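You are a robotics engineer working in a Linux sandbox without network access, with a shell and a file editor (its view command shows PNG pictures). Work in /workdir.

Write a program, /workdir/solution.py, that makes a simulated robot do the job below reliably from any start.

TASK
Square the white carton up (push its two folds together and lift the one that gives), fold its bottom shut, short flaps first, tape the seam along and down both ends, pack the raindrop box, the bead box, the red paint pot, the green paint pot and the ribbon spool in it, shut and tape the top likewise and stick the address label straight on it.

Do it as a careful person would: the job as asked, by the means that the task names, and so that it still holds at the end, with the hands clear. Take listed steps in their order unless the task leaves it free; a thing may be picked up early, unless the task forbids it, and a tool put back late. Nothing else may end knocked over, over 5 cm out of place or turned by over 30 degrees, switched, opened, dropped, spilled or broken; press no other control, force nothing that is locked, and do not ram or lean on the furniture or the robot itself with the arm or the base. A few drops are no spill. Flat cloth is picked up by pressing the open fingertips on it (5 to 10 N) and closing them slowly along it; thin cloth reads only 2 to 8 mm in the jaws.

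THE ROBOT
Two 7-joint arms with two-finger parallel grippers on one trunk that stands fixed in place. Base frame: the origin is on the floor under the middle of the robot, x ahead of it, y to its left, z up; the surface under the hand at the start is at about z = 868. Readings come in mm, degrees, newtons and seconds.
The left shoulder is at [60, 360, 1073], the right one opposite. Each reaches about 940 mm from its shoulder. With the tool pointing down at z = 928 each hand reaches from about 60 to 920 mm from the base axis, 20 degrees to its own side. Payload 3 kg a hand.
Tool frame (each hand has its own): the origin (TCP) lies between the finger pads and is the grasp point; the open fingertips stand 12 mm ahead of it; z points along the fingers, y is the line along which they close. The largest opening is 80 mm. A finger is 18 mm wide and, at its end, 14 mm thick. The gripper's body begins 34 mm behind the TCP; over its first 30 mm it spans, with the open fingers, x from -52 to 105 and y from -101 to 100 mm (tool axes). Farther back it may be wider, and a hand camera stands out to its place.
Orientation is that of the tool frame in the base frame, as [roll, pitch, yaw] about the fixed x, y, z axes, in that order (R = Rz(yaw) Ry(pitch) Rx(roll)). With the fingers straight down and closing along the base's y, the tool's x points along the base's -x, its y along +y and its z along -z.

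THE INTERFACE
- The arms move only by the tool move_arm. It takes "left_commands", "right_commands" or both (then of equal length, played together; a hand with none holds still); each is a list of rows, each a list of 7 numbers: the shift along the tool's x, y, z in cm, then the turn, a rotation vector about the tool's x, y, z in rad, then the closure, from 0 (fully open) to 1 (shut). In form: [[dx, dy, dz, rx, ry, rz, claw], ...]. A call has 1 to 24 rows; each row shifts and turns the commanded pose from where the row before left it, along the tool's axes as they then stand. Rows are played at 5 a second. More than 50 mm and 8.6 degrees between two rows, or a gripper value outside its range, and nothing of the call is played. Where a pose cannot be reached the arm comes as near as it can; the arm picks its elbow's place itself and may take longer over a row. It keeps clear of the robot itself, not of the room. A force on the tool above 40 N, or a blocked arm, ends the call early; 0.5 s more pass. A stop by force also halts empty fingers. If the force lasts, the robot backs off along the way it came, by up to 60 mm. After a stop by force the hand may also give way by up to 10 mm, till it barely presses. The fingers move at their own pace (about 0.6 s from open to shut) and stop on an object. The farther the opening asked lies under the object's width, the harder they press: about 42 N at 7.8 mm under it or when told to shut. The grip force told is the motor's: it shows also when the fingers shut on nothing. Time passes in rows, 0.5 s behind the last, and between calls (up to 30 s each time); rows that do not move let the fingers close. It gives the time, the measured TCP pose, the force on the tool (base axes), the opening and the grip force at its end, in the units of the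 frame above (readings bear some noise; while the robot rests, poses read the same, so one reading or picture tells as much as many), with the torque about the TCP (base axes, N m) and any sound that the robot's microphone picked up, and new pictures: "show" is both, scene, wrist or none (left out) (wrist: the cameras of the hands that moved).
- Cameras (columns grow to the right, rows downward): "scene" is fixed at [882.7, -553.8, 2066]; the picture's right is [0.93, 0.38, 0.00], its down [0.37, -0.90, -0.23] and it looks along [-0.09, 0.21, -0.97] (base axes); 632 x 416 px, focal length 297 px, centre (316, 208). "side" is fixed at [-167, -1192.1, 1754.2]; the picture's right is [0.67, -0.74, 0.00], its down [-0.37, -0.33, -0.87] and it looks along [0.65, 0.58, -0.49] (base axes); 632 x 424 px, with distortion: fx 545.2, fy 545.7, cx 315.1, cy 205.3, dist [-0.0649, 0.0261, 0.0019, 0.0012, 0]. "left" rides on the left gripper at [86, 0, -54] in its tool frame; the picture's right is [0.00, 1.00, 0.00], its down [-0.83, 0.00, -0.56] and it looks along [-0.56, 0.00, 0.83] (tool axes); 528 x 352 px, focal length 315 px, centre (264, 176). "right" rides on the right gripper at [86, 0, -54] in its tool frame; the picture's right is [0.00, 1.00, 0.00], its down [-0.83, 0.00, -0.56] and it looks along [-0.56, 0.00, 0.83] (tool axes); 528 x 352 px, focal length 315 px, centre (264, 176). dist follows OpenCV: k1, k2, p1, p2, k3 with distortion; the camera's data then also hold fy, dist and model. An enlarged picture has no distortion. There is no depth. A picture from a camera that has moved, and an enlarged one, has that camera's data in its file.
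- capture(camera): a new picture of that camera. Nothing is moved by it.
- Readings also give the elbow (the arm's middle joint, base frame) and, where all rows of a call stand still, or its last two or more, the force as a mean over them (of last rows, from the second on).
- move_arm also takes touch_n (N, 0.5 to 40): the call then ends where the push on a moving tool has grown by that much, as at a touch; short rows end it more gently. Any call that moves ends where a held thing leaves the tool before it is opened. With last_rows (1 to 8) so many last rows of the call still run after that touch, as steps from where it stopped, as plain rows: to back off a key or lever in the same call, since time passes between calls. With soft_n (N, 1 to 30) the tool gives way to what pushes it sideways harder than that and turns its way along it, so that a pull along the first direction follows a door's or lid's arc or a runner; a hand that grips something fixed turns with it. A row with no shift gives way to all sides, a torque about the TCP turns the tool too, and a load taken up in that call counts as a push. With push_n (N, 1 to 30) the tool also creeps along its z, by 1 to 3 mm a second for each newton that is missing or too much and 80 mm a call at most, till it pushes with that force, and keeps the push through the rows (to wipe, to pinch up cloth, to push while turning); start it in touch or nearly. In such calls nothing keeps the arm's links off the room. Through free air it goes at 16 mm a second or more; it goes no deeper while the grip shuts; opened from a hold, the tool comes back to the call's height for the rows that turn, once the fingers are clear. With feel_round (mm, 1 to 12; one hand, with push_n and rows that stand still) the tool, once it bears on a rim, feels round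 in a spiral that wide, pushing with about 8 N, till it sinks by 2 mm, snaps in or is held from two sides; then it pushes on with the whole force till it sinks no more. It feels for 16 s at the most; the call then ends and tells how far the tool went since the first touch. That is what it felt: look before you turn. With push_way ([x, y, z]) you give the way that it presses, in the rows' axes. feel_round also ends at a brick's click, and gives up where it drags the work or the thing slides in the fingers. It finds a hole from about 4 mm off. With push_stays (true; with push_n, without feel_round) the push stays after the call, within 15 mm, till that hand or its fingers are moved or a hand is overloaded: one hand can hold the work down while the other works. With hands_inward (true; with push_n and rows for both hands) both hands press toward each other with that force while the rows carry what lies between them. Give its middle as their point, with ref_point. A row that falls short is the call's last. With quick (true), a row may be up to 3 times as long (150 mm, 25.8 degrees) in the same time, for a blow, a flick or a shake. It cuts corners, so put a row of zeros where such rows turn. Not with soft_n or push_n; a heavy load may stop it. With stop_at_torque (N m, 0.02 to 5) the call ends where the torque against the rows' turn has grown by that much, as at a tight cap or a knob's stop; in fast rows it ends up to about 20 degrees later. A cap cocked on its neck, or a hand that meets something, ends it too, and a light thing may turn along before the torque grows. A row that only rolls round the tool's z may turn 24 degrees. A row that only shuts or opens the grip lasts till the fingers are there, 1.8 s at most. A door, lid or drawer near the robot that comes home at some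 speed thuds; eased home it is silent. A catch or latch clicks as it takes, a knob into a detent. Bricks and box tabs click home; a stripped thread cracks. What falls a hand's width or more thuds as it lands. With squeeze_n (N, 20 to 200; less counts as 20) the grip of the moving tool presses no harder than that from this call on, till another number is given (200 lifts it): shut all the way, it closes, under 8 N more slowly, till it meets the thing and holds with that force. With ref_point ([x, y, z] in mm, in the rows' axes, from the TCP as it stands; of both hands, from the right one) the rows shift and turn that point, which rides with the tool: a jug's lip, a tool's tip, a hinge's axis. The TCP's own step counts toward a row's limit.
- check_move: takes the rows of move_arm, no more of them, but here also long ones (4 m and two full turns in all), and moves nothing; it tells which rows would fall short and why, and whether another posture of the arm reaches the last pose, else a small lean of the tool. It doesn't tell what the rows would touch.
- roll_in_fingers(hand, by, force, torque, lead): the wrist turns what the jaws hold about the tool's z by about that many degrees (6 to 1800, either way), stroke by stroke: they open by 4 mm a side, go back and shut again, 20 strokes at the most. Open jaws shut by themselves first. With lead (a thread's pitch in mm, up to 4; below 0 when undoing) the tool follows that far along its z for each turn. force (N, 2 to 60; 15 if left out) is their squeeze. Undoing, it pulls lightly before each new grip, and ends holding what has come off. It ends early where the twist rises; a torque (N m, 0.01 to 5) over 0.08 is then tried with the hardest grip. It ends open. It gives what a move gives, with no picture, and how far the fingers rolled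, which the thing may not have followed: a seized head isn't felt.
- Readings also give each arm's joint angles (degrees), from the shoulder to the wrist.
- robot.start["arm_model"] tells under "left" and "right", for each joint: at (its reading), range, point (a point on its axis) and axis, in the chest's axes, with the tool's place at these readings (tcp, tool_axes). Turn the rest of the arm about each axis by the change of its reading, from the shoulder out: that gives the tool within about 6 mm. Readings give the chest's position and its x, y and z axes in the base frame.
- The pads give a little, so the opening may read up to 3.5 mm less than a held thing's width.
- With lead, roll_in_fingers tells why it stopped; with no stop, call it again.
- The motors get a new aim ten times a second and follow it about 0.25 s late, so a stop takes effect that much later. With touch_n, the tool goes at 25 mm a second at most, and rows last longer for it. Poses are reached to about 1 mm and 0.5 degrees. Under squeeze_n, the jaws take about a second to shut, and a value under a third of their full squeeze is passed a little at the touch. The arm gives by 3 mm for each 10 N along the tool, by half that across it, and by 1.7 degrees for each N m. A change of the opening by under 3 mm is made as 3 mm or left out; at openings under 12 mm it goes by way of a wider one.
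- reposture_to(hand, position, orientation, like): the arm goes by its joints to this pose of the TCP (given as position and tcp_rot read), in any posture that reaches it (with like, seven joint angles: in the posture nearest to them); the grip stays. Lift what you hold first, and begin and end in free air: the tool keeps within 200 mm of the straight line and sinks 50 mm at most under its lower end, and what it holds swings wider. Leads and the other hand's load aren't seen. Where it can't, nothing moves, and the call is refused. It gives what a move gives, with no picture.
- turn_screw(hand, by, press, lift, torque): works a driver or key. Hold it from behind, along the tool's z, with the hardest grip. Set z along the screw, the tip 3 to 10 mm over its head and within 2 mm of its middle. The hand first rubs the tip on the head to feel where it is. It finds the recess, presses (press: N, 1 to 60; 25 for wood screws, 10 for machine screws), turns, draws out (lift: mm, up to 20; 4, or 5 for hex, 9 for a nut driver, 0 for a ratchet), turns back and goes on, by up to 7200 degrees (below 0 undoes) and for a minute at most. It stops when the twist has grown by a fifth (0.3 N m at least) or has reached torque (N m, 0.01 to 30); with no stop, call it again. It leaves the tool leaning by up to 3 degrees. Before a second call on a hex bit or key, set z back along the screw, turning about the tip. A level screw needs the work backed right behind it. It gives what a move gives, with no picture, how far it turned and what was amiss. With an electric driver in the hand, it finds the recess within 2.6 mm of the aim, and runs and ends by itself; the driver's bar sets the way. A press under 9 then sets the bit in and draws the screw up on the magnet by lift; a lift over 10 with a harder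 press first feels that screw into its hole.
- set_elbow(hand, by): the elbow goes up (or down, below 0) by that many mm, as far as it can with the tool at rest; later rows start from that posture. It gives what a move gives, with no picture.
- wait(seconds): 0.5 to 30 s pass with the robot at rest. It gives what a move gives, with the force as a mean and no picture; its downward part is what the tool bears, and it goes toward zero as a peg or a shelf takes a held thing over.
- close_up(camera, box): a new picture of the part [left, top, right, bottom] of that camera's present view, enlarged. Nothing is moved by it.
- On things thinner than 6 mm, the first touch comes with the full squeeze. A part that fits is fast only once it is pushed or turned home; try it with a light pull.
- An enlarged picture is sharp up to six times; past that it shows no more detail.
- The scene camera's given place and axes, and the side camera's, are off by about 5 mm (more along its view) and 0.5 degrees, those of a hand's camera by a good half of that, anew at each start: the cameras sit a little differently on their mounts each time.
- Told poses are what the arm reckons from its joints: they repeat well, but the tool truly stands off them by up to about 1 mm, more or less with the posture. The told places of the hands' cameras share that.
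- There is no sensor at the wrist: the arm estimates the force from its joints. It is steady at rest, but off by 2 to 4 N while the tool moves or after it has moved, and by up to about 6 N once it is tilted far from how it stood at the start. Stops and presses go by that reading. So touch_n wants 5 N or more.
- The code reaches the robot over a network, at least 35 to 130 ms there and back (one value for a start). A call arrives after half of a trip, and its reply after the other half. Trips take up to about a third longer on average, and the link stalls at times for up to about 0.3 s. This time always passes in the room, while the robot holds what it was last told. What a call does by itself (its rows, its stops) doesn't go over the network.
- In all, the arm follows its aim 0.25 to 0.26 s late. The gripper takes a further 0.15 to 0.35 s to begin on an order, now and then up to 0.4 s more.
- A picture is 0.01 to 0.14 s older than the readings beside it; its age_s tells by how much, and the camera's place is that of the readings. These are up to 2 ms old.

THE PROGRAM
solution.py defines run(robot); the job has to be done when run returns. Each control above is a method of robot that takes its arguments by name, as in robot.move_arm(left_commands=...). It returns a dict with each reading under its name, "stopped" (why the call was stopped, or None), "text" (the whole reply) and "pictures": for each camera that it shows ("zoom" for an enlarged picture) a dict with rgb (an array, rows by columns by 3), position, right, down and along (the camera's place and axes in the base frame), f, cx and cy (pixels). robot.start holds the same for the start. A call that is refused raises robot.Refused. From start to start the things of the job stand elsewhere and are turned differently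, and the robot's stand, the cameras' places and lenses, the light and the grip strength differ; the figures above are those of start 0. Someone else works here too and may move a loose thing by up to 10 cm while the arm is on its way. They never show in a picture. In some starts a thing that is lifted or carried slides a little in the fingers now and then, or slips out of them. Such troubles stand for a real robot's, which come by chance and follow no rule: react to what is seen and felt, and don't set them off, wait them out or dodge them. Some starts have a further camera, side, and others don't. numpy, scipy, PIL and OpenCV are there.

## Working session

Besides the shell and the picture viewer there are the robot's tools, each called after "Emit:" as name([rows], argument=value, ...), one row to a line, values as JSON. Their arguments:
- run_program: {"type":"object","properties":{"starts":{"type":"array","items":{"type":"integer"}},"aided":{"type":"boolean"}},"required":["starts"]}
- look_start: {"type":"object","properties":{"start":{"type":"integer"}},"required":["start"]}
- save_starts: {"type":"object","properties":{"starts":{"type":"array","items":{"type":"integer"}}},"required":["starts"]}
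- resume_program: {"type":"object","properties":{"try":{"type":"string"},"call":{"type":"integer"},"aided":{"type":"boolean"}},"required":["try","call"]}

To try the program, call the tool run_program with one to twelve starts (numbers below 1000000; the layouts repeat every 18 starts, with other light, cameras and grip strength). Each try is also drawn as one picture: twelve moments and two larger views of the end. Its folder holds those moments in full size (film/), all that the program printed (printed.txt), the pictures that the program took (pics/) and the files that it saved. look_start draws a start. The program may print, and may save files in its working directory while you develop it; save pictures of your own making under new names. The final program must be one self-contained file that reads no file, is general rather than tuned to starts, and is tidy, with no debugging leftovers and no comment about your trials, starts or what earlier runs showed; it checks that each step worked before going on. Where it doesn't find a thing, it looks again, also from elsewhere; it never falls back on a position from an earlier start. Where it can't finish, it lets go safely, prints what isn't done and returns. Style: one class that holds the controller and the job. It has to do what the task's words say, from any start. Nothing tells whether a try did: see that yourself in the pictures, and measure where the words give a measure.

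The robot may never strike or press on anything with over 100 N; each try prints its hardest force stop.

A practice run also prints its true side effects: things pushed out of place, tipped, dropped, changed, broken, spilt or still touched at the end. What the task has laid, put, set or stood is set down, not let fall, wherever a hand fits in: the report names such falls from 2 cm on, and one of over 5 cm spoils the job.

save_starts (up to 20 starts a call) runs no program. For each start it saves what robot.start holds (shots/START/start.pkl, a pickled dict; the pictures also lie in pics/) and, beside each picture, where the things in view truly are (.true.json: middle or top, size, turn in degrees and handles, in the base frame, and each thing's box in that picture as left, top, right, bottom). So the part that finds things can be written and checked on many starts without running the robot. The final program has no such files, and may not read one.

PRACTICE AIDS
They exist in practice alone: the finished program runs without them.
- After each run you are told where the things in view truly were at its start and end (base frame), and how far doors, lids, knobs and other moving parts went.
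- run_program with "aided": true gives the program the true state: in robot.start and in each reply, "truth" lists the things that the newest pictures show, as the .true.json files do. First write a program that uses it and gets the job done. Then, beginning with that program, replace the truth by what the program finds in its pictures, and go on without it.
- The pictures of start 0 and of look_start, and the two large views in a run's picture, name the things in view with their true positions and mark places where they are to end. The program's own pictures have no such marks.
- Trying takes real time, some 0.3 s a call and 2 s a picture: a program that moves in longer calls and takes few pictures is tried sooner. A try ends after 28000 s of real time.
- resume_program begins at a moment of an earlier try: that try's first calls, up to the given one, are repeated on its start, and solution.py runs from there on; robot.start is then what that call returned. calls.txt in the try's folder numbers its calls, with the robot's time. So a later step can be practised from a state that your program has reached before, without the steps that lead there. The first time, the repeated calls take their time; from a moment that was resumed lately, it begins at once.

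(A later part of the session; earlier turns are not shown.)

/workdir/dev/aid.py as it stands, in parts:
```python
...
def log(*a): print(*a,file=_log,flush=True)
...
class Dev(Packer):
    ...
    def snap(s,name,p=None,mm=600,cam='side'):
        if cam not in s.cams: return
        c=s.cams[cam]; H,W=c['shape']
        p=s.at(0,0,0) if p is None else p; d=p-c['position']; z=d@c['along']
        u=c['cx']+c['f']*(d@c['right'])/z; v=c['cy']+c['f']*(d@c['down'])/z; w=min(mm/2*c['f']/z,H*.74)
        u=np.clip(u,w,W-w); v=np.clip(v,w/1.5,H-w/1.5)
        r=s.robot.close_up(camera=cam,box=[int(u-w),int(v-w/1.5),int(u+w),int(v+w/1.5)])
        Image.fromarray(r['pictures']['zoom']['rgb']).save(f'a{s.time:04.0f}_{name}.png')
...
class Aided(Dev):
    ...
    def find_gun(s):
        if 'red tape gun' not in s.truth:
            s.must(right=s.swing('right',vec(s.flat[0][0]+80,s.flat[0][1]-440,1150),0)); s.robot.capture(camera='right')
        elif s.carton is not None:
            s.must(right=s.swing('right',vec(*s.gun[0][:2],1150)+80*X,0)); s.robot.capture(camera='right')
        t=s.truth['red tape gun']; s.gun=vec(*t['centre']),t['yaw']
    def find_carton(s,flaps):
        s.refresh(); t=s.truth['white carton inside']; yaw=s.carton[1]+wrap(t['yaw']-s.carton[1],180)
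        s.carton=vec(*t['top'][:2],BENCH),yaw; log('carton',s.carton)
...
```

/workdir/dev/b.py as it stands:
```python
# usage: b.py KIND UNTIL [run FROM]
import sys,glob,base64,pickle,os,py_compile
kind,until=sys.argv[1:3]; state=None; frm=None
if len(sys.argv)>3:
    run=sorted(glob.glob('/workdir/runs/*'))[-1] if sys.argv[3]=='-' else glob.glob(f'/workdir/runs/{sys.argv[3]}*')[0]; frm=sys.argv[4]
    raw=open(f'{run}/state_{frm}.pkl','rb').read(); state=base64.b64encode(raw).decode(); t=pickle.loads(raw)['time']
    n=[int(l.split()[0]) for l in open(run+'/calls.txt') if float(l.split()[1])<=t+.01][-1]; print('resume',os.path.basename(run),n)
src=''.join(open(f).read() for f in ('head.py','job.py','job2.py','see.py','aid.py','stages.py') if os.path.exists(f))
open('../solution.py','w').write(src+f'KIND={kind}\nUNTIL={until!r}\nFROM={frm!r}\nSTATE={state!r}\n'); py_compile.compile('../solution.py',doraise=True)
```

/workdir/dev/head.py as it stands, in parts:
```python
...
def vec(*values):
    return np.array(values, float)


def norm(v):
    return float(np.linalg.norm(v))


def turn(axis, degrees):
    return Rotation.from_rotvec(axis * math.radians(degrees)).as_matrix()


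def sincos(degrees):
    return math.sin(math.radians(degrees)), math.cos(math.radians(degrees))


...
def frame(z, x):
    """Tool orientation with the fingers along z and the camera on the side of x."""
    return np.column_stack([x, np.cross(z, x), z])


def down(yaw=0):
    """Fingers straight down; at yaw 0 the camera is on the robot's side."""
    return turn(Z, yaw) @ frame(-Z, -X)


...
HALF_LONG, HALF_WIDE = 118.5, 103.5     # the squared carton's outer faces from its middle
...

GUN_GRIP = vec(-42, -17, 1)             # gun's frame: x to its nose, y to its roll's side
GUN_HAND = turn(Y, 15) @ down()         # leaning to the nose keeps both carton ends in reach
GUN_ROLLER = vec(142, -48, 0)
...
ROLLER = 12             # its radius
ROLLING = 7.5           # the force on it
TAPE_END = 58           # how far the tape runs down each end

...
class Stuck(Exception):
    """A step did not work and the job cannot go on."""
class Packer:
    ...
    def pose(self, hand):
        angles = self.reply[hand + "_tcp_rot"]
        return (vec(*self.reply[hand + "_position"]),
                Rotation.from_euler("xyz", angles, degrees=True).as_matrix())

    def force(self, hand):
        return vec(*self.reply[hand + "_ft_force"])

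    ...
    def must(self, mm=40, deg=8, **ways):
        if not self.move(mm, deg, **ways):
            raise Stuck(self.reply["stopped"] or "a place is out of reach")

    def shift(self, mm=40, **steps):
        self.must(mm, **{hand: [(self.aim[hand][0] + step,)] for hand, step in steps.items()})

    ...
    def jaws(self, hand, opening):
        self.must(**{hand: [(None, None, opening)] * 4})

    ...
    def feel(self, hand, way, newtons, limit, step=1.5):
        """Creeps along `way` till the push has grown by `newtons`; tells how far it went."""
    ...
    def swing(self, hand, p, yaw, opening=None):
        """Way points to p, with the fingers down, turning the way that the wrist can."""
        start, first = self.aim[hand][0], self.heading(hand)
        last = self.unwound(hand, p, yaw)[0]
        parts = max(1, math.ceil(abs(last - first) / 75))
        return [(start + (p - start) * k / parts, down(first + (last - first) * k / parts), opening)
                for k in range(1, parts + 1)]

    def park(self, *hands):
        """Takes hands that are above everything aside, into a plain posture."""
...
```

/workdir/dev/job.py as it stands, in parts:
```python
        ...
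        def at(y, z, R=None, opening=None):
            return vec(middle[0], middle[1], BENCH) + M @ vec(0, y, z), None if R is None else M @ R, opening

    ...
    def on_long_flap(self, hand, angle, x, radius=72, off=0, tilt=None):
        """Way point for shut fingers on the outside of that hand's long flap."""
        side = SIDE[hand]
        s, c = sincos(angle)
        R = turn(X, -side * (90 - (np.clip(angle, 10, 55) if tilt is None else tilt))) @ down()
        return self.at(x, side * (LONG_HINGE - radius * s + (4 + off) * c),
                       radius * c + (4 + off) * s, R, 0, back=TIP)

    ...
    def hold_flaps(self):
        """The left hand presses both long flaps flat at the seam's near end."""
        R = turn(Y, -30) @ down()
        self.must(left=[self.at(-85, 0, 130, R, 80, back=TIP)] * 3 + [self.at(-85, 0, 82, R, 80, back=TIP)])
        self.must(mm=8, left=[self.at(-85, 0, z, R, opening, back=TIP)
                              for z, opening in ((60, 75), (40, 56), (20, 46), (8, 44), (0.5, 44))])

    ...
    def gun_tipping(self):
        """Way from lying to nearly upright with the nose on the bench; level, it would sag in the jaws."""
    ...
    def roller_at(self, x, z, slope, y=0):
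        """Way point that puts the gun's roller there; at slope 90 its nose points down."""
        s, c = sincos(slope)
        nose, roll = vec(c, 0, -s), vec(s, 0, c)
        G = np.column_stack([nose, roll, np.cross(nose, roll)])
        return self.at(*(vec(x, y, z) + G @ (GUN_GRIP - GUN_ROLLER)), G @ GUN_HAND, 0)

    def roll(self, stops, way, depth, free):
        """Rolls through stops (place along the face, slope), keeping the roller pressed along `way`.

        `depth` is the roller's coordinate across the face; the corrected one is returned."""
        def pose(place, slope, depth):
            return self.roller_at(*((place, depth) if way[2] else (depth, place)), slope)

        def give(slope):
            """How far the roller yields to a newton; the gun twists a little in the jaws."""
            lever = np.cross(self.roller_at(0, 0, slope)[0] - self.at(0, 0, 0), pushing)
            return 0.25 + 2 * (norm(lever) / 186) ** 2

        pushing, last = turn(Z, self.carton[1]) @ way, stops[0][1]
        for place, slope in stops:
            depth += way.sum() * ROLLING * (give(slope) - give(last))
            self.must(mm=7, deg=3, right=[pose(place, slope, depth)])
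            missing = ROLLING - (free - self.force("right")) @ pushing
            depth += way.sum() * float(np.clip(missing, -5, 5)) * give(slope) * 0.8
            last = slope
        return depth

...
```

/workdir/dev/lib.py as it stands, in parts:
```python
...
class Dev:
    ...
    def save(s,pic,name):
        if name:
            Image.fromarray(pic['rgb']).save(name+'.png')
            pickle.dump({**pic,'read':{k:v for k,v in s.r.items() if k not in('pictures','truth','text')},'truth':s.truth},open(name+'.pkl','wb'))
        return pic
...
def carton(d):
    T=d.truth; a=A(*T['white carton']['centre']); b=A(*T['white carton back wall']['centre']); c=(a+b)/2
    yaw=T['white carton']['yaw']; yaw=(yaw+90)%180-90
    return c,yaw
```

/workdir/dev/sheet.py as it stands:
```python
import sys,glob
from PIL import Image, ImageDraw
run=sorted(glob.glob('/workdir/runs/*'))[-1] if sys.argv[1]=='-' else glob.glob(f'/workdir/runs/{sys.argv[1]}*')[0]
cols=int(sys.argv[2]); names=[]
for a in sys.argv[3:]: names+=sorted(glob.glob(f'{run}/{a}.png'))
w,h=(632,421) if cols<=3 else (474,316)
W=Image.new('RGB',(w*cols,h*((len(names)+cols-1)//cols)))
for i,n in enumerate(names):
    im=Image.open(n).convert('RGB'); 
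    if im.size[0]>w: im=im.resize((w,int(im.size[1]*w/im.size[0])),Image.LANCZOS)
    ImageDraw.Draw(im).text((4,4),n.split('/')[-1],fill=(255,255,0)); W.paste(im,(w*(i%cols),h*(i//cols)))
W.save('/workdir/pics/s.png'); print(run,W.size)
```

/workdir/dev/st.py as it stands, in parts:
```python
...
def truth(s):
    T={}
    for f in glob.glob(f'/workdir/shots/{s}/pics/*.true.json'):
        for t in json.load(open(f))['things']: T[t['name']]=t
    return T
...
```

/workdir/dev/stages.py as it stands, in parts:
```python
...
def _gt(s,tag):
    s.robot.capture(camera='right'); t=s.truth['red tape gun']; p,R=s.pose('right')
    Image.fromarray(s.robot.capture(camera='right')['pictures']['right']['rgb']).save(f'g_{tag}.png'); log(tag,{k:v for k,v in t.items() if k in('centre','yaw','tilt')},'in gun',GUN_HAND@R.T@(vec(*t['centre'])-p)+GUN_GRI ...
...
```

View /workdir/pics/s.png

```bash
cd /workdir/dev; grep feel ../runs/046*/log.txt | cut -c1-60; grep -n "roll_tape.feel" ../runs/044*/log.txt | head -14 | cut -c1-70
```

```text
326 meet.feel R[ 789  -52 1183] F[ 0  2 -6] w22 | C[ 605   1
327 meet.feel R[ 786  -52 1182] F[ 3  2 -5] w22 | C[ 605   1
328 meet.feel R[ 785  -53 1184] F[ 4  2 -6] w22 | C[ 605   1
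328 meet.feel R[ 783  -54 1183] F[ 5  2 -6] w22 | C[ 604   1
329 meet.feel R[ 780  -55 1184] F[ 5  1 -7] w22 | C[ 604   1
330 meet.feel R[ 778  -55 1184] F[ 5  2 -6] w22 | C[ 604   1
331 meet.feel R[ 775  -55 1183] F[ 5  3 -5] w23 | C[ 604   1
332 meet.feel R[ 772  -56 1184] F[ 5  3 -5] w23 | C[ 604   1
333 meet.feel R[ 770  -57 1183] F[ 5  4 -5] w23 | C[ 604   1
334 meet.feel R[ 768  -57 1184] F[ 5  3 -6] w24 | C[ 604   1
334 meet.feel R[ 766  -58 1184] F[ 5  3 -5] w24 | C[ 604   1
335 meet.feel R[ 763  -59 1184] F[ 5  2 -6] w24 | C[ 604   1
336 meet.feel R[ 760  -59 1184] F[ 5  2 -6] w24 | C[ 604   1
337 meet.feel R[ 758  -59 1184] F[ 5  4 -6] w24 | C[ 604   1
338 meet.feel R[ 756  -60 1184] F[ 5  3 -6] w25 | C[ 604   1
339 meet.feel R[ 753  -61 1184] F[ 4  2 -7] w25 | C[ 604   1
16:324 roll_tape.feel R[ 773  -56 1186] F[ 0  2 -5] w22 | C[ 605   14 
17:325 roll_tape.feel R[ 771  -56 1186] F[ 0  3 -5] w22 | C[ 605   14 
18:326 roll_tape.feel R[ 769  -57 1185] F[ 1  2 -4] w22 | C[ 605   14 
19:327 roll_tape.feel R[ 767  -57 1186] F[ 2  2 -3] w22 | C[ 605   14 
20:328 roll_tape.feel R[ 765  -57 1185] F[ 1  1 -4] w22 | C[ 605   14 
21:329 roll_tape.feel R[ 764  -57 1186] F[ 2  2 -4] w22 | C[ 605   14 
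22:330 roll_tape.feel R[ 762  -58 1186] F[ 3  3 -4] w22 | C[ 605   14 
23:330 roll_tape.feel R[ 760  -58 1186] F[ 4  3 -4] w22 | C[ 604   14 
24:331 roll_tape.feel R[ 758  -59 1186] F[ 4  3 -4] w22 | C[ 604   14 
25:332 roll_tape.feel R[ 756  -60 1186] F[ 4  3 -5] w22 | C[ 604   14 
26:333 roll_tape.feel R[ 755  -60 1186] F[ 5  4 -5] w22 | C[ 604   14 
27:334 roll_tape.feel R[ 752  -60 1186] F[ 6  4 -5] w22 | C[ 604   14 
29:338 roll_tape.feel R[ 729  -65 1262] F[ 1  3 -1] w22 heard=snap, ri
30:339 roll_tape.feel R[ 728  -64 1262] F[1 2 1] w22 | C[ 605   14 101
```

```bash
cd /workdir/dev
sed -i 's/^W.save/if names: W.save/' sheet.py
python3 - <<'E'
s=open('job.py').read()
a=s.index("    def roll(self, stops")
s=s[:a]+'''    def bear_on_end(self, end, z, slope, free):
        """Sets the roller on an end wall; the gun's play in the jaws is the spring. Tells its x."""
        outward = end * turn(Z, self.carton[1]) @ X
        for depth in (9, 12, 15, 18):
            x = end * (HALF_LONG + ROLLER - depth)
            self.must(mm=5, right=[self.roller_at(x, z, slope)])
            if (self.force("right") - free) @ outward > 3.5:
                return x
        raise Stuck("the tape gun did not meet the carton's end")

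    def roll_on_top(self, stops, z, free):
        """Rolls through stops (x, slope) with an even force; tells the roller's last height."""
        def give(slope):
            s, c = sincos(slope)
            arm = GUN_ROLLER - GUN_GRIP
            return 0.25 + 1.5 * ((arm[0] * c + arm[1] * s) / norm(arm)) ** 2

        last = stops[0][1]
        for x, slope in stops:
            z -= ROLLING * (give(slope) - give(last))
            self.must(mm=7, deg=3, right=[self.roller_at(x, z, slope)])
            z += 0.8 * give(slope) * float(np.clip(self.force("right")[2] - free[2] - ROLLING, -5, 5))
            last = slope
        return z

    def roll_tape(self, holding):
        """Up the far end, along the seam, down the near end, and off; tells whether in one piece."""
        x = HALF_LONG + 22
        self.must(mm=30, right=[self.roller_at(70, 30, 65, y=-150), self.roller_at(x, 26, 72)])
        self.must(mm=20, right=[self.roller_at(x, 0, 78), self.roller_at(x, -TAPE_END, 84),
                                self.roller_at(x - 3, -TAPE_END, 88)])
        free = self.force("right")
        x = self.bear_on_end(1, -TAPE_END, 92, free)
        self.heard = ""
        self.must(mm=7, right=[self.roller_at(x, 0, 92), self.roller_at(x + 6, 8, 89),
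                               self.roller_at(x + 3, 19, 85), self.roller_at(HALF_LONG - 8, 21, 82)])
        gone = self.feel("right", -Z, ROLLING - 1, 16, step=1)
        if gone is None:
            raise Stuck("the tape gun did not meet the carton's top")
        z = self.roll_on_top([(x, 80) for x in (HALF_LONG - 12, 85, 55, 20, -20)], 21 - gone, free)
        if holding:
            if "rip" not in self.heard:
                raise Stuck("the tape does not stick")
            self.shift(left=15 * Z)
            self.must(left=[self.at(-90, 100, 50, turn(Y, -30) @ down(), 0),
                            self.on_long_flap("left", 90, 0, 30, off=20, tilt=45),
                            self.on_long_flap("left", 90, 0, 30, off=4, tilt=45)])
            self.feel("left", -Z, 18, 14)
        z = self.roll_on_top([(-22, 80), (-40, 68), (-60, 56), (-80, 46), (-100, 40), (-HALF_LONG + 4, 38)],
                             z, free)
        x = -HALF_LONG - ROLLER - 3
        self.must(mm=5, deg=3, right=[self.roller_at(-HALF_LONG - 8, z + 3, 36), self.roller_at(x, 2, 33),
                                      self.roller_at(x, -8, 30)])
        x = self.bear_on_end(-1, -8, 30, self.force("right"))
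        self.must(mm=7, right=[self.roller_at(x, -TAPE_END, 30)])
        whole = "rip" in self.heard and "snap" not in self.heard
        x = -HALF_LONG - ROLLER - 4
        self.must(mm=6, deg=4, right=[self.roller_at(x, -TAPE_END, 50)])
        for k in range(1,7):
            self.must(mm=12, right=[self.roller_at(x - 15*k, -TAPE_END, 50+4*k)])
        return whole
'''
open('job.py','w').write(s)
E
python3 b.py Aided inspect 044 tape
```

```text
resume 044_start13 197
```

Emit:
resume_program(try="044_start13", call=197, aided=true)

```text
start 13: the program ran to its end; ended at 372 s after 42 calls; force stops 0; side effects: order carton front bottom is still touched; order gun is still touched; picture: runs/047_start13/film.png
truly, at the start (base frame, mm): white carton middle [660.0, -80.0, 870.0], turned -90.0 degrees; raindrop box middle [681.0, 88.0, 884.0], turned 57.0 degrees; white carton inside top [620.0, -80.0, 971.0], turned -90.0 degrees; bead box middle [653.0, 230.0, 885.0], turned -104.0 degrees; red paint pot middle [560.0, 86.0, 890.0], turned 61.0 degrees; green paint pot middle [641.0, 294.0, 890.0], turned 172.0 degrees; ribbon spool middle [526.0, 324.0, 881.0], turned 68.0 degrees; address label middle [808.0, 150.0, 943.0], turned -90.0 degrees; white carton back wall middle [660.0, -280.0, 881.0], turned to 178.0 degrees (shut 90.0, open 0.0); white carton back bottom flap middle [564.0, -280.0, 881.0], turned to 0.0 degrees (shut 90.0, open 0.0); white carton left wall middle [660.0, -65.0, 877.0], turned to 2.0 degrees (shut 90.0, open 0.0); white carton right wall middle [660.0, -295.0, 873.0], turned to 2.0 degrees (shut 90.0, open 0.0); white carton left bottom flap middle [568.0, -65.0, 877.0], turned to 0.0 degrees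 (shut 90.0, open 0.0); white carton front bottom flap middle [564.0, -80.0, 870.0], turned to 0.0 degrees (shut 90.0, open 0.0); white carton back top flap middle [756.0, -280.0, 881.0], turned to 0.0 degrees (shut 90.0, open 0.0); white carton left top flap middle [752.0, -65.0, 877.0], turned to 0.0 degrees (shut 90.0, open 0.0)
truly, at the end (base frame, mm): white carton middle [606.0, 16.0, 1014.0], turned -168.0 degrees; raindrop box middle [545.0, 203.0, 884.0], turned 0.0 degrees; white carton inside top [627.0, -84.0, 1054.0], turned -168.0 degrees; bead box middle [653.0, 230.0, 885.0], turned -104.0 degrees; red paint pot middle [754.0, 285.0, 890.0], turned -31.0 degrees; green paint pot middle [641.0, 294.0, 890.0], turned 172.0 degrees; ribbon spool middle [526.0, 324.0, 881.0], turned 68.0 degrees; address label middle [808.0, 150.0, 943.0], turned -90.0 degrees; white carton front bottom flap middle [617.0, -34.0, 1060.0], turned to 90.2 degrees (shut 90.0, open 0.0); red tape gun middle [422.0, -132.0, 1170.0], turned 10.0 degrees; white carton left bottom flap middle [691.0, -71.0, 1056.0], turned to 90.0 degrees (shut 90.0, open 0.0); white carton right bottom flap middle [562.0, -98.0, 1056.0], turned to 90.0 degrees (shut 90.0, open 0.0); white carton back bottom flap middle [636.0, -135.0, 1060.0], turned to 90.2 degrees (shut 90.0, open 0.0); white carton left wall middle [741.0, -61.0, 1014.0], turned to 89.7 degrees (shut 90.0, open 0.0); white carton right wall middle [512.0, -108.0, 1014.0], turned to 89.7 degrees (shut 90.0, open 0.0); white carton back wall middle [646.0, -184.0, 1014.0], turned to 90.3 degrees (shut 90.0, open 0.0)
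truly, parts that move: white carton back wall turns from 90 (shut) to 0 (open) degrees: 178 at the start, 90.3 to 178 on the way, 90.3 at the end; white carton back bottom flap turns from 90 (shut) to 0 (open) degrees: 0 at the start, 0 to 90.2 on the way, 90.2 at the end; white carton left wall turns from 90 (shut) to 0 (open) degrees: 2 at the start, 2 to 89.7 on the way, 89.7 at the end; white carton right wall turns from 90 (shut) to 0 (open) degrees: 2 at the start, 2 to 89.7 on the way, 89.7 at the end; white carton left bottom flap turns from 90 (shut) to 0 (open) degrees: 0 at the start, 0 to 90 on the way, 90 at the end; white carton front bottom flap turns from 90 (shut) to 0 (open) degrees: 0 at the start, 0 to 90.2 on the way, 90.2 at the end; white carton back top flap turns from 90 (shut) to 0 (open) degrees: 0 at the start, 0 to 0 on the way, 0 at the end; white carton left top flap turns from 90 (shut) to 0 (open) degrees: 0 at the start, 0 to 0 on the way, 0 at the end
STUCK tape the tape gun did not meet the carton's end
```

```bash
cd /workdir/dev; ./G - tape inspect| cut -c1-90; python3 sheet.py - 2 'b_*'
```

```text
== tape t=317.4
322 _tape.roll_tape R[735 -65 1269] F[0 1 -4] w22 | C[605 14 1014] y-169 t90 bb90 lw89 lb9
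324 _tape.roll_tape R[783 -54 1184] F[0 1 -3] w22 
325 roll_tape.bear_on_end R[780 -54 1182] F[3 3 -5] w22 | C[605 14 1015] y-169 t90 bb90 lw
326 roll_tape.bear_on_end R[778 -55 1182] F[4 3 -5] w23 | C[604 14 1015] y-169 t90 bb90 lw
330 _tape.roll_tape R[738 -63 1265] F[0 4 -6] w22 | C[605 14 1014] y-169 t90 bb90 lw89 lb9
334 roll_tape.feel R[738 -63 1262] F[1 3 0] w22 heard=rip 
335 roll_tape.feel R[737 -63 1262] F[1 3 3] w22 
336 roll_tape.roll_on_top R[728 -65 1262] F[3 3 2] w22 
337 roll_tape.roll_on_top R[706 -69 1262] F[1 3 4] w22 heard=rip 
339 roll_tape.roll_on_top R[677 -75 1262] F[1 2 6] w22 heard=rip 
341 roll_tape.roll_on_top R[643 -82 1262] F[2 2 4] w22 heard=rip 
343 roll_tape.roll_on_top R[604 -91 1262] F[2 4 4] w22 heard=rip, rip 
344 _tape.roll_tape L[538 -107 1087] F[0 1 -1] w46 
346 _tape.roll_tape L[611 -9 1080] F[-2 1 3] w0 heard=rip | C[605 14 1014] y-169 t90 bb90 
354 roll_tape.feel L[610 -9 1077] F[-3 0 23] w0 
355 roll_tape.roll_on_top R[602 -91 1262] F[1 2 6] w26 
357 roll_tape.roll_on_top R[546 -104 1255] F[1 1 0] w24 heard=rip 
360 roll_tape.roll_on_top R[490 -116 1241] F[-1 2 0] w23 heard=rip 
362 roll_tape.roll_on_top R[443 -127 1222] F[1 2 2] w23 heard=rip 
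364 roll_tape.roll_on_top R[408 -134 1208] F[1 2 1] w23 heard=rip 
365 roll_tape.roll_on_top R[389 -138 1201] F[0 2 1] w24 heard=rip 
368 _tape.roll_tape R[349 -145 1172] F[-15 0 10] w24 | C[605 15 1014] y-169 t90 bb90 lw90 
370 roll_tape.bear_on_end R[364 -143 1170] F[-2 1 2] w25 | C[606 16 1014] y-168 t90 bb90 l
370 roll_tape.bear_on_end R[367 -143 1170] F[-1 1 2] w25 
371 roll_tape.bear_on_end R[371 -143 1171] F[-2 2 3] w25 
372 roll_tape.bear_on_end R[374 -142 1170] F[-1 2 2] w25 heard=rip 
STUCK tape the tape gun did not meet the carton's end
```

View /workdir/pics/s.png

```bash
cd /workdir/dev; cat >> stages.py <<'E'
def _x(s):
    x=HALF_LONG+22
    s.must(mm=30, right=[s.roller_at(70, 30, 65, y=-150), s.roller_at(x, 26, 72,y=-55)])
    for y,slope,depth in ((-55,92,20),(0,86,14),(55,98,12)):
        s.must(mm=20, right=[s.roller_at(x, 0, 78,y), s.roller_at(x, -70, 84,y),s.roller_at(x-3, -70, slope,y)])
        log('lane',y,slope,depth,s.reply['right_ft_torque'])
        for z in (-70,-70,-55,-40,-25,-10):
            s.must(mm=7,right=[s.roller_at(HALF_LONG+12-depth,z,slope,y)]); log('   T',s.reply['right_ft_torque'])
        _gt(s,'lane')
        s.must(mm=15,right=[s.roller_at(x,-10,80,y),s.roller_at(x,40,65,y),s.roller_at(x-30,70,55,y),s.roller_at(x,26,72,y)])
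    s.must(right=[s.roller_at(60,40,70,-50)])
    s.shift(left=60*Z); R=frame(-Y,Z)
    s.must(left=[s.at(-60,150,120),s.at(60,130,60,turn(X,-34)@R)] and [(s.at(-60,150,120),),s.at(40,80,60,turn(X,-30)@frame(-Y,-X)@turn(Y,34))])
    Image.fromarray(s.robot.capture(camera='left')['pictures']['left']['rgb']).save('b_plate.png')
    s.snap('far',None,400,'scene')
STAGES=[(n,_x if n=='tape' else f) for n,f in STAGES]
E
python3 b.py Aided tape 044 tape
```

```text
resume 044_start13 197
```

Emit:
resume_program(try="044_start13", call=197, aided=true)

```text
start 13: the program ran to its end; ended at 374 s after 39 calls; force stops 0; side effects: order gun is still touched; order carton is still touched; picture: runs/048_start13/film.png
truly, at the start (base frame, mm): white carton middle [660.0, -80.0, 870.0], turned -90.0 degrees; raindrop box middle [681.0, 88.0, 884.0], turned 57.0 degrees; white carton inside top [620.0, -80.0, 971.0], turned -90.0 degrees; bead box middle [653.0, 230.0, 885.0], turned -104.0 degrees; red paint pot middle [560.0, 86.0, 890.0], turned 61.0 degrees; green paint pot middle [641.0, 294.0, 890.0], turned 172.0 degrees; ribbon spool middle [526.0, 324.0, 881.0], turned 68.0 degrees; address label middle [808.0, 150.0, 943.0], turned -90.0 degrees; white carton back wall middle [660.0, -280.0, 881.0], turned to 178.0 degrees (shut 90.0, open 0.0); white carton back bottom flap middle [564.0, -280.0, 881.0], turned to 0.0 degrees (shut 90.0, open 0.0); white carton left wall middle [660.0, -65.0, 877.0], turned to 2.0 degrees (shut 90.0, open 0.0); white carton right wall middle [660.0, -295.0, 873.0], turned to 2.0 degrees (shut 90.0, open 0.0); white carton left bottom flap middle [568.0, -65.0, 877.0], turned to 0.0 degrees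 (shut 90.0, open 0.0); white carton front bottom flap middle [564.0, -80.0, 870.0], turned to 0.0 degrees (shut 90.0, open 0.0); white carton back top flap middle [756.0, -280.0, 881.0], turned to 0.0 degrees (shut 90.0, open 0.0); white carton left top flap middle [752.0, -65.0, 877.0], turned to 0.0 degrees (shut 90.0, open 0.0)
truly, at the end (base frame, mm): white carton middle [619.0, -29.0, 1014.0], turned -174.0 degrees; raindrop box middle [545.0, 203.0, 884.0], turned 0.0 degrees; white carton inside top [630.0, -130.0, 1054.0], turned -174.0 degrees; bead box middle [653.0, 230.0, 885.0], turned -104.0 degrees; red paint pot middle [754.0, 285.0, 890.0], turned -31.0 degrees; green paint pot middle [641.0, 294.0, 890.0], turned 172.0 degrees; ribbon spool middle [526.0, 324.0, 881.0], turned 68.0 degrees; address label middle [808.0, 150.0, 943.0], turned -90.0 degrees; white carton front bottom flap middle [623.0, -65.0, 1096.0], turned to 45.2 degrees (shut 90.0, open 0.0); red tape gun middle [691.0, -124.0, 1242.0], turned 9.0 degrees; white carton left bottom flap middle [695.0, -123.0, 1057.0], turned to 89.2 degrees (shut 90.0, open 0.0); white carton right bottom flap middle [564.0, -138.0, 1057.0], turned to 89.3 degrees (shut 90.0, open 0.0); white carton left wall middle [746.0, -118.0, 1014.0], turned to 89.7 degrees (shut 90.0, open 0.0); white carton back bottom flap middle [635.0, -182.0, 1069.0], turned to 79.6 degrees (shut 90.0, open 0.0); white carton front top flap middle [618.0, -28.0, 918.0], turned to -1.9 degrees (shut 90.0, open 0.0); white carton right wall middle [513.0, -143.0, 1014.0], turned to 89.7 degrees (shut 90.0, open 0.0)
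truly, parts that move: white carton back wall turns from 90 (shut) to 0 (open) degrees: 178 at the start, 90.3 to 178 on the way, 90.3 at the end; white carton back bottom flap turns from 90 (shut) to 0 (open) degrees: 0 at the start, 0 to 90.2 on the way, 79.6 at the end; white carton left wall turns from 90 (shut) to 0 (open) degrees: 2 at the start, 2 to 89.7 on the way, 89.7 at the end; white carton right wall turns from 90 (shut) to 0 (open) degrees: 2 at the start, 2 to 89.7 on the way, 89.7 at the end; white carton left bottom flap turns from 90 (shut) to 0 (open) degrees: 0 at the start, 0 to 90 on the way, 89.2 at the end; white carton front bottom flap turns from 90 (shut) to 0 (open) degrees: 0 at the start, 0 to 90.2 on the way, 45.2 at the end; white carton back top flap turns from 90 (shut) to 0 (open) degrees: 0 at the start, 0 to 0 on the way, 0 at the end; white carton left top flap turns from 90 (shut) to 0 (open) degrees: 0 at the start, 0 to 0 on the way, 0 at the end
```

```bash
cd /workdir/dev; ./G - tape inspect| cut -c1-120 | sed 's/|.*//' | awk '/^ T/{printf "%s",$0;next}{printf "\n%s",$0}'; python3 sheet.py - 2 'b_*' 'a*'
```

```text
== tape t=317.4
322 _x R[747 -118 1268] F[1 0 -6] w22 
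324 _x R[807 -105 1170] F[-1 2 -4] w22 
lane -55 92 20 [-0.03, -0.01, -0.5]
326 _x R[782 -110 1171] F[5 2 -6] w23  T [0.46, -0.61, -0.34]
326 _x R[781 -110 1171] F[5 3 -6] w23  T [0.47, -0.55, -0.3]
328 _x R[782 -111 1186] F[3 2 -6] w24  T [0.45, -0.57, -0.58]
329 _x R[782 -111 1201] F[2 3 -6] w24  T [0.29, -0.55, -0.62]
330 _x R[782 -110 1215] F[3 3 -6] w24  T [0.38, -0.46, -0.44]
331 _x R[782 -110 1230] F[2 2 -7] w24  T [0.33, -0.39, -0.67]
lane {'centre': [801.0, -105.0, 1187.0], 'yaw': 3.0, 'tilt': 89} in gun [0.8 3.7 0.1] [0.33, -0.39, -0.67] 22.7
336 _x R[747 -117 1268] F[1 3 -5] w22 
338 _x R[777 -55 1172] F[-1 1 -5] w22 
lane 0 86 14 [0.08, 0.18, -0.48]
340 _x R[757 -60 1173] F[5 2 -4] w23  T [0.44, -0.58, -0.43]
341 _x R[756 -60 1173] F[4 2 -5] w23  T [0.49, -0.56, -0.46]
342 _x R[757 -60 1188] F[4 1 -6] w23  T [0.3, -0.5, -0.51]
343 _x R[757 -60 1203] F[2 3 -6] w23  T [0.18, -0.4, -0.61]
344 _x R[757 -60 1217] F[4 3 -6] w23  T [0.39, -0.55, -0.36]
346 _x R[756 -60 1233] F[4 2 -6] w23 heard=rip  T [0.36, -0.53, -0.57]
lane {'centre': [779.0, -54.0, 1191.0], 'yaw': 8.0, 'tilt': 89} in gun [1.7 3.1 -0.3] [0.36, -0.53, -0.57] 22.4
350 _x R[734 -64 1268] F[-1 3 -6] w22 
353 _x R[801 7 1164] F[-1 1 -4] w22 heard=snap 
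lane 55 98 12 [-0.07, 0.08, -0.5]
354 _x R[783 2 1165] F[5 4 -5] w23  T [0.37, -0.72, -0.39]
355 _x R[783 2 1165] F[5 4 -5] w23  T [0.33, -0.73, -0.37]
356 _x R[783 2 1179] F[4 3 -6] w23  T [0.42, -0.5, -0.28]
358 _x R[784 3 1194] F[3 3 -5] w23  T [0.36, -0.34, -0.49]
359 _x R[784 3 1209] F[3 3 -6] w23  T [0.39, -0.41, -0.51]
360 _x R[783 3 1224] F[3 2 -5] w23  T [0.08, -0.49, -0.64]
lane {'centre': [797.0, 7.0, 1176.0], 'yaw': -161.0, 'tilt': 90} in gun [3.5 3.1 -0.1] [0.08, -0.49, -0.64] 22.5
365 _x R[722 -9 1266] F[-2 2 -5] w22 
366 _x R[660 -131 1281] F[2 2 -6] w22 
368 _x L[538 -106 1132] F[0 1 -1] w43 
373 _x L[650 0 1122] F[2 4 -2] w43 
== end t=373.1/workdir/runs/048_start13 (1264, 421)
```

View /workdir/pics/s.png

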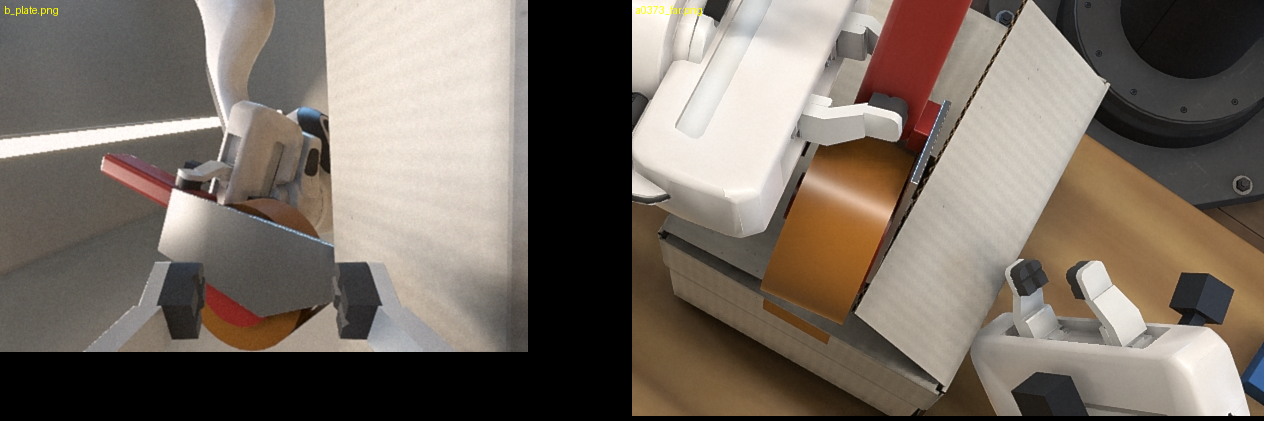

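```bash
cd /workdir/dev; python3 - <<'E'
s=open('stages.py').read()
s=s[:s.index('def _x(s)')]
s+='''def _x(s):
    global GUN_GRIP
    GUN_GRIP=vec(-30,-17,1)
    s.park('right'); s.find_carton(45); s.find_gun()
    middle, yaw = s.gun; M=turn(Z,yaw); p=middle+M@GUN_GRIP; q=p-12*M@X
    s.must(right=s.swing("right", q + 110 * Z, yaw, 52) + [(q + 45 * Z, M @ GUN_HAND)])
    s.must(mm=15,right=[(q,)]+[(None,None,28)]*3)
    for k in range(8):
        s.must(right=[(q+M@X*2*(k+1),)]); _gt(s,f'push{2*k+2}')
    GUN_GRIP=GUN_HAND@s.pose('right')[1].T@(s.pose('right')[0]-vec(*s.truth['red tape gun']['centre'])); log('grip',GUN_GRIP)
    s.gun=vec(*s.truth['red tape gun']['centre']),s.truth['red tape gun']['yaw']
    s.jaws('right',0); s.snap('grip',p,250,'scene')
    s.must(mm=25, deg=5, right=s.gun_tipping() + [s.roller_at(-20, -20, 45, y=-270)]); _gt(s,'up')
    s.must(right=[s.roller_at(0,120,45,y=-150)])
    s.must(left=[s.at(-80,120,260),s.at(-40,20,190,frame(-Y,Z)@turn(Y,34))][1:])
    c=s.robot.capture(camera='left')['pictures']['left']; p,R=s.pose('right'); G=R@GUN_HAND.T
    uv=np.stack(np.meshgrid(np.arange(-60,180,.4),np.arange(70,-80,-.4)),-1); P=(np.concatenate([uv,np.full(uv.shape[:2]+(1,),-29.)],-1)-GUN_GRIP)@G.T+p-np.array(c['position'])
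    z=P@np.array(c['along']); im=cv2.remap(c['rgb'],(c['cx']+c['f']*(P@np.array(c['right']))/z).astype('f4'),(c['cy']+c['f']*(P@np.array(c['down']))/z).astype('f4'),cv2.INTER_CUBIC)
    for u in range(-60,180,20):
        for v in range(-80,70,20): cv2.circle(im,(int((u+60)/.4),int((70-v)/.4)),4 if (u,v)==(0,0) else 1,(0,255,0),-1)
    cv2.circle(im,(int(202/.4),int(118/.4)),30,(255,0,0),1)
    Image.fromarray(im).save('b_plate.png'); s.park('left'); s.must(right=[s.roller_at(-20, -20, 45, y=-270)]); s.hold_flaps()
    x=HALF_LONG+22
    s.must(mm=30, right=[s.roller_at(70, 30, 65, y=-150), s.roller_at(x, 26, 72)])
    for y,slope,depth in ((0,76,12),(0,90,12)):
        s.must(mm=20, right=[s.roller_at(x, 0, 78,y), s.roller_at(x, -60, 80,y),s.roller_at(x-3, -60, slope,y)])
        log('lane',y,slope,depth,s.reply['right_ft_torque'])
        for z in (-60,-45,-30,-15,0):
            s.must(mm=7,right=[s.roller_at(HALF_LONG+12-depth,z,slope,y)]); log('   T',s.reply['right_ft_torque'])
        _gt(s,'lane')
        s.must(mm=15,right=[s.roller_at(x,0,80,y),s.roller_at(x,40,65,y),s.roller_at(x-30,80,55,y),s.roller_at(x,26,72,y)])
STAGES=[(n,_x if n=='hold' else f) for n,f in STAGES]
'''
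open('stages.py','w').write(s)
E
python3 b.py Aided hold 039 hold
```

```text
resume 039_start13 182
```

Emit:
resume_program(try="039_start13", call=182, aided=true)

```text
start 13: the program ran to its end; ended at 374 s after 67 calls; force stops 0; side effects: order carton back bottom is still touched; order carton front bottom is still touched; order gun is still touched; picture: runs/049_start13/film.png
truly, at the start (base frame, mm): white carton middle [660.0, -80.0, 870.0], turned -90.0 degrees; raindrop box middle [681.0, 88.0, 884.0], turned 57.0 degrees; white carton inside top [620.0, -80.0, 971.0], turned -90.0 degrees; bead box middle [653.0, 230.0, 885.0], turned -104.0 degrees; red paint pot middle [560.0, 86.0, 890.0], turned 61.0 degrees; green paint pot middle [641.0, 294.0, 890.0], turned 172.0 degrees; ribbon spool middle [526.0, 324.0, 881.0], turned 68.0 degrees; address label middle [808.0, 150.0, 943.0], turned -90.0 degrees; white carton back wall middle [660.0, -280.0, 881.0], turned to 178.0 degrees (shut 90.0, open 0.0); white carton back bottom flap middle [564.0, -280.0, 881.0], turned to 0.0 degrees (shut 90.0, open 0.0); white carton left wall middle [660.0, -65.0, 877.0], turned to 2.0 degrees (shut 90.0, open 0.0); white carton right wall middle [660.0, -295.0, 873.0], turned to 2.0 degrees (shut 90.0, open 0.0); white carton left bottom flap middle [568.0, -65.0, 877.0], turned to 0.0 degrees (shut 90.0, open 0.0); white carton front bottom flap middle [564.0, -80.0, 870.0], turned to 0.0 degrees (shut 90.0, open 0.0); white carton back top flap middle [756.0, -280.0, 881.0], turned to 0.0 degrees (shut 90.0, open 0.0); white carton left top flap middle [752.0, -65.0, 877.0], turned to 0.0 degrees (shut 90.0, open 0.0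)
truly, at the end (base frame, mm): white carton middle [605.0, 13.0, 1014.0], turned -169.0 degrees; raindrop box middle [545.0, 203.0, 884.0], turned 0.0 degrees; bead box middle [653.0, 230.0, 885.0], turned -104.0 degrees; red paint pot middle [754.0, 285.0, 890.0], turned -31.0 degrees; green paint pot middle [641.0, 294.0, 890.0], turned 172.0 degrees; ribbon spool middle [526.0, 324.0, 881.0], turned 68.0 degrees; address label middle [808.0, 150.0, 943.0], turned -90.0 degrees; white carton right bottom flap middle [559.0, -100.0, 1056.0], turned to 90.0 degrees (shut 90.0, open 0.0); red tape gun middle [764.0, -54.0, 1234.0], turned 15.0 degrees; white carton right wall middle [509.0, -109.0, 1014.0], turned to 89.5 degrees (shut 90.0, open 0.0); white carton back bottom flap middle [633.0, -137.0, 1060.0], turned to 90.2 degrees (shut 90.0, open 0.0); white carton front bottom flap middle [615.0, -36.0, 1060.0], turned to 90.2 degrees (shut 90.0, open 0.0); white carton back wall middle [643.0, -187.0, 1014.0], turned to 90.5 degrees (shut 90.0, open 0.0); white carton right top flap middle [509.0, -109.0, 922.0], turned to -0.0 degrees (shut 90.0, open 0.0); white carton left bottom flap middle [689.0, -74.0, 1056.0], turned to 90.0 degrees (shut 90.0, open 0.0); white carton back top flap middle [643.0, -186.0, 918.0], turned to 1.3 degrees (shut 90.0, open 0.0)
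truly, parts that move: white carton back wall turns from 90 (shut) to 0 (open) degrees: 178 at the start, 90.4 to 178 on the way, 90.5 at the end; white carton back bottom flap turns from 90 (shut) to 0 (open) degrees: 0 at the start, 0 to 90.2 on the way, 90.2 at the end; white carton left wall turns from 90 (shut) to 0 (open) degrees: 2 at the start, 2 to 88.8 on the way, 88.8 at the end; white carton right wall turns from 90 (shut) to 0 (open) degrees: 2 at the start, 2 to 89.6 on the way, 89.5 at the end; white carton left bottom flap turns from 90 (shut) to 0 (open) degrees: 0 at the start, 0 to 90 on the way, 90 at the end; white carton front bottom flap turns from 90 (shut) to 0 (open) degrees: 0 at the start, 0 to 90.2 on the way, 90.2 at the end; white carton back top flap turns from 90 (shut) to 0 (open) degrees: 0 at the start, 0 to 1.3 on the way, 1.3 at the end; white carton left top flap turns from 90 (shut) to 0 (open) degrees: 0 at the start, 0 to 0 on the way, 0 at the end
```

```bash
cd /workdir/dev; ./G - hold | cut -c1-120 | sed 's/|.*//' | awk '/^ T/{printf "%s",$0;next}{printf "\n%s",$0}'; python3 sheet.py - 2 'b_*' 'a*'
```

```text
== hold t=290.5
296 _x.park R[400 -400 1230] F[-1 0 0] w0 q[-7 -38 0 131 0 87 -7] 
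carton (array([626., -88., 868.]), np.float64(12.0))
300 _x.find_gun R[749 -515 1151] F[-1 1 -2] w0 
302 _x R[630 -541 946] F[0 1 1] w52 
305 _x R[631 -540 899] F[-1 2 1] w28 
306 _x R[633 -540 898] F[0 1 0] w28 
push2 {'centre': [669.0, -516.0, 897.0], 'yaw': 10.0, 'tilt': 0} in gun [9.2 -0.1 -0.5] [-0.2, 0.06, 0.01] 0.0
308 _x R[636 -539 899] F[0 0 0] w28 
push4 {'centre': [669.0, -516.0, 897.0], 'yaw': 10.0, 'tilt': 0} in gun [6.6 -0.2 -0.7] [-0.11, 0.07, 0.07] 0.0
309 _x R[637 -538 899] F[1 0 0] w28 
push6 {'centre': [669.0, -516.0, 897.0], 'yaw': 10.0, 'tilt': 0} in gun [5.4 -0.7 -1. ] [-0.17, 0.19, -0.01] 0.0
310 _x R[639 -538 899] F[-1 1 0] w28 
push8 {'centre': [670.0, -516.0, 897.0], 'yaw': 10.0, 'tilt': 0} in gun [4.4 -0.6 -1. ] [-0.3, 0.05, 0.0] 0.1
311 _x R[641 -538 899] F[-2 2 0] w28 
push10 {'centre': [672.0, -515.0, 897.0], 'yaw': 10.0, 'tilt': 0} in gun [4.3 0. -1.3] [-0.34, -0.05, 0.0] 0.2
312 _x R[643 -537 900] F[-1 1 1] w28 
push12 {'centre': [674.0, -515.0, 897.0], 'yaw': 10.0, 'tilt': 0} in gun [4.1 -0.3 -1.5] [-0.17, -0.02, -0.07] 0.2
314 _x R[644 -537 899] F[-2 0 1] w28 
push14 {'centre': [675.0, -515.0, 897.0], 'yaw': 9.0, 'tilt': 0} in gun [4.3 -0.8 -0.9] [-0.1, -0.02, -0.05] 0.0
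315 _x R[647 -537 898] F[-1 1 0] w28 
push16 {'centre': [678.0, -515.0, 897.0], 'yaw': 9.0, 'tilt': 0} in gun [4.4 -1. -0.1] [-0.23, 0.01, 0.02] 0.1
grip [-34.4 -16. 1.1]
317 _x.jaws R[647 -537 899] F[0 1 1] w22 
323 _x R[562 -379 1188] F[0 2 -5] w22 
up {'centre': [598.0, -369.0, 1176.0], 'yaw': 12.0, 'tilt': 90} in gun [-0.1 2.2 -0.8] [0.08, 0.29, -0.38] 23.2
325 _x R[556 -257 1328] F[0 2 -6] w22 
329 _x L[583 -76 1251] F[0 3 -2] w0 
336 _x.park L[400 400 1230] F[0 0 0] w0 q[-7 -38 0 131 0 87 -7] 
338 _x R[562 -378 1188] F[0 3 -6] w22 
342 _x.hold_flaps L[537 -107 1150] F[1 0 -1] w80 
345 _x.hold_flaps L[537 -108 1076] F[2 0 16] w45 
348 _x R[738 -64 1263] F[0 0 -5] w22 
350 _x R[747 -62 1179] F[1 4 -4] w22 
lane 0 76 12 [-0.06, 0.14, -0.32]
352 _x R[731 -67 1181] F[8 4 -3] w23  T [0.5, -0.54, -0.39]
353 _x R[730 -66 1194] F[3 3 -6] w23  T [0.2, -0.21, -0.68]
354 _x R[729 -66 1209] F[2 3 -6] w23  T [0.19, -0.33, -0.55]
355 _x R[729 -66 1225] F[2 4 -6] w23  T [0.16, -0.24, -0.56]
357 _x R[729 -65 1240] F[2 1 -5] w23  T [0.2, -0.16, -0.34]
lane {'centre': [755.0, -57.0, 1211.0], 'yaw': 15.0, 'tilt': 91} in gun [0.5 2.6 -1.3] [0.2, -0.16, -0.34] 23.2
361 _x R[738 -63 1264] F[-1 2 -4] w22 
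364 _x R[790 -52 1177] F[1 1 -5] w22 
lane 0 90 12 [0.08, 0.09, -0.24]
365 _x R[772 -57 1177] F[4 2 -6] w23  T [0.39, -0.48, -0.5]
366 _x R[772 -57 1192] F[4 3 -6] w23  T [0.31, -0.49, -0.32]
367 _x R[772 -56 1207] F[3 3 -6] w23 heard=rip  T [0.34, -0.5, -0.6]
369 _x R[772 -56 1222] F[2 3 -7] w23  T [0.37, -0.29, -0.6]
370 _x R[772 -56 1236] F[3 3 -7] w23  T [0.46, -0.46, -0.58]
lane {'centre': [790.0, -49.0, 1201.0], 'yaw': 24.0, 'tilt': 91} in gun [1.1 2.5 -2.4] [0.46, -0.46, -0.58] 23.4
374 _x R[737 -62 1264] F[-1 0 -5] w22 heard=snap 
== end t=374.4/workdir/runs/049_start13 (1264, 421)
```

View /workdir/pics/s.png

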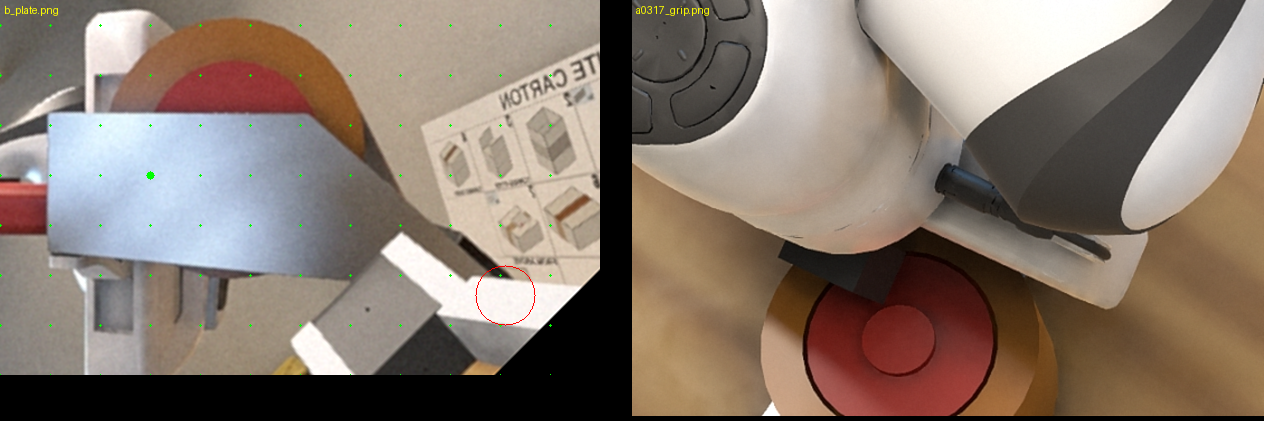

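```bash
cd /workdir/dev
python3 - <<'E'
s=open('stages.py').read()
s=s[:s.index('def _x(s)')]
open('stages.py','w').write(s)
s=open('head.py').read()
s=s.replace("vec(-42, -17, 1) ","vec(-40, -17, 1) ").replace("ROLLING = 7.5           # the force on it\n","ROLLING = 9             # the force on it\n")
open('head.py','w').write(s)
s=open('job.py').read()
a=s.index("    def bear_on_end(self")
s=s[:a]+'''    def roll_on_end(self, end, first, last, slope):
        """Rolls along an end wall. The gun twists in the jaws, so pressing takes a growing lead."""
        lead = float(np.interp(self.reply["right_grip_force"], (22, 42), (24, 16))) * (1 if end > 0 else 0.7)
        face = HALF_LONG + ROLLER
        self.must(mm=8, right=[self.roller_at(end * (face - 0.35 * lead), first, slope),
                               self.roller_at(end * (face - lead), last, slope)])

    def roll_on_top(self, stops, z, free):
        """Rolls along the seam with an even force; tells the roller's last height."""
        for x in stops:
            self.must(mm=10, right=[self.roller_at(x, z, 86)])
            z += 0.2 * float(np.clip(self.force("right")[2] - free[2] - ROLLING, -6, 6))
        return z

    def roll_tape(self, holding):
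        """Up the far end, along the seam, down the near end, and off; tells whether in one piece."""
        far, near = HALF_LONG + ROLLER, -HALF_LONG - ROLLER
        self.must(mm=30, right=[self.roller_at(70, 30, 65, y=-150), self.roller_at(far + 10, 26, 72)])
        self.must(mm=20, right=[self.roller_at(far + 10, 0, 78), self.roller_at(far + 10, -TAPE_END, 84),
                                self.roller_at(far + 5, -TAPE_END, 90)])
        free = self.force("right")
        self.heard = ""
        self.roll_on_end(1, -TAPE_END, 0, 92)
        if "rip" not in self.heard:
            raise Stuck("the tape does not stick")
        self.must(mm=8, right=[self.roller_at(far, 2, 90), self.roller_at(far - 3, 20, 86),
                               self.roller_at(HALF_LONG - 8, 20, 86)])
        gone = self.feel("right", -Z, ROLLING - 2, 16, step=1)
        if gone is None:
            raise Stuck("the tape gun did not meet the carton's top")
        z = self.roll_on_top((HALF_LONG - 14, 85, 55, 20, -20), 20 - gone, free)
        if holding:
            self.shift(left=15 * Z)
            self.must(left=[self.at(-90, 100, 50, turn(Y, -30) @ down(), 0),
                            self.on_long_flap("left", 90, 0, 30, off=20, tilt=45),
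                            self.on_long_flap("left", 90, 0, 30, off=4, tilt=45)])
            self.feel("left", -Z, 18, 14)
        z = self.roll_on_top((-24, -55, -85, -HALF_LONG + 4), z, free)
        self.must(mm=10, deg=6, right=[self.roller_at(-HALF_LONG, z + 6, 86), self.roller_at(near + 3, z + 6, 40),
                                       self.roller_at(near - 5, 8, 30), self.roller_at(near - 4, -4, 27)])
        self.roll_on_end(-1, -6, -TAPE_END, 27)
        whole = "snap" not in self.heard
        self.must(mm=6, deg=4, right=[self.roller_at(near - 4, -TAPE_END, 30), self.roller_at(near - 5, -TAPE_END, 50)])
        for k in range(1,7):
            self.must(mm=12, right=[self.roller_at(near - 5 - 15*k, -TAPE_END, 50+4*k)])
        return whole
'''
open('job.py','w').write(s)
E
python3 b.py Aided inspect 039 hold
```

```text
resume 039_start13 182
```

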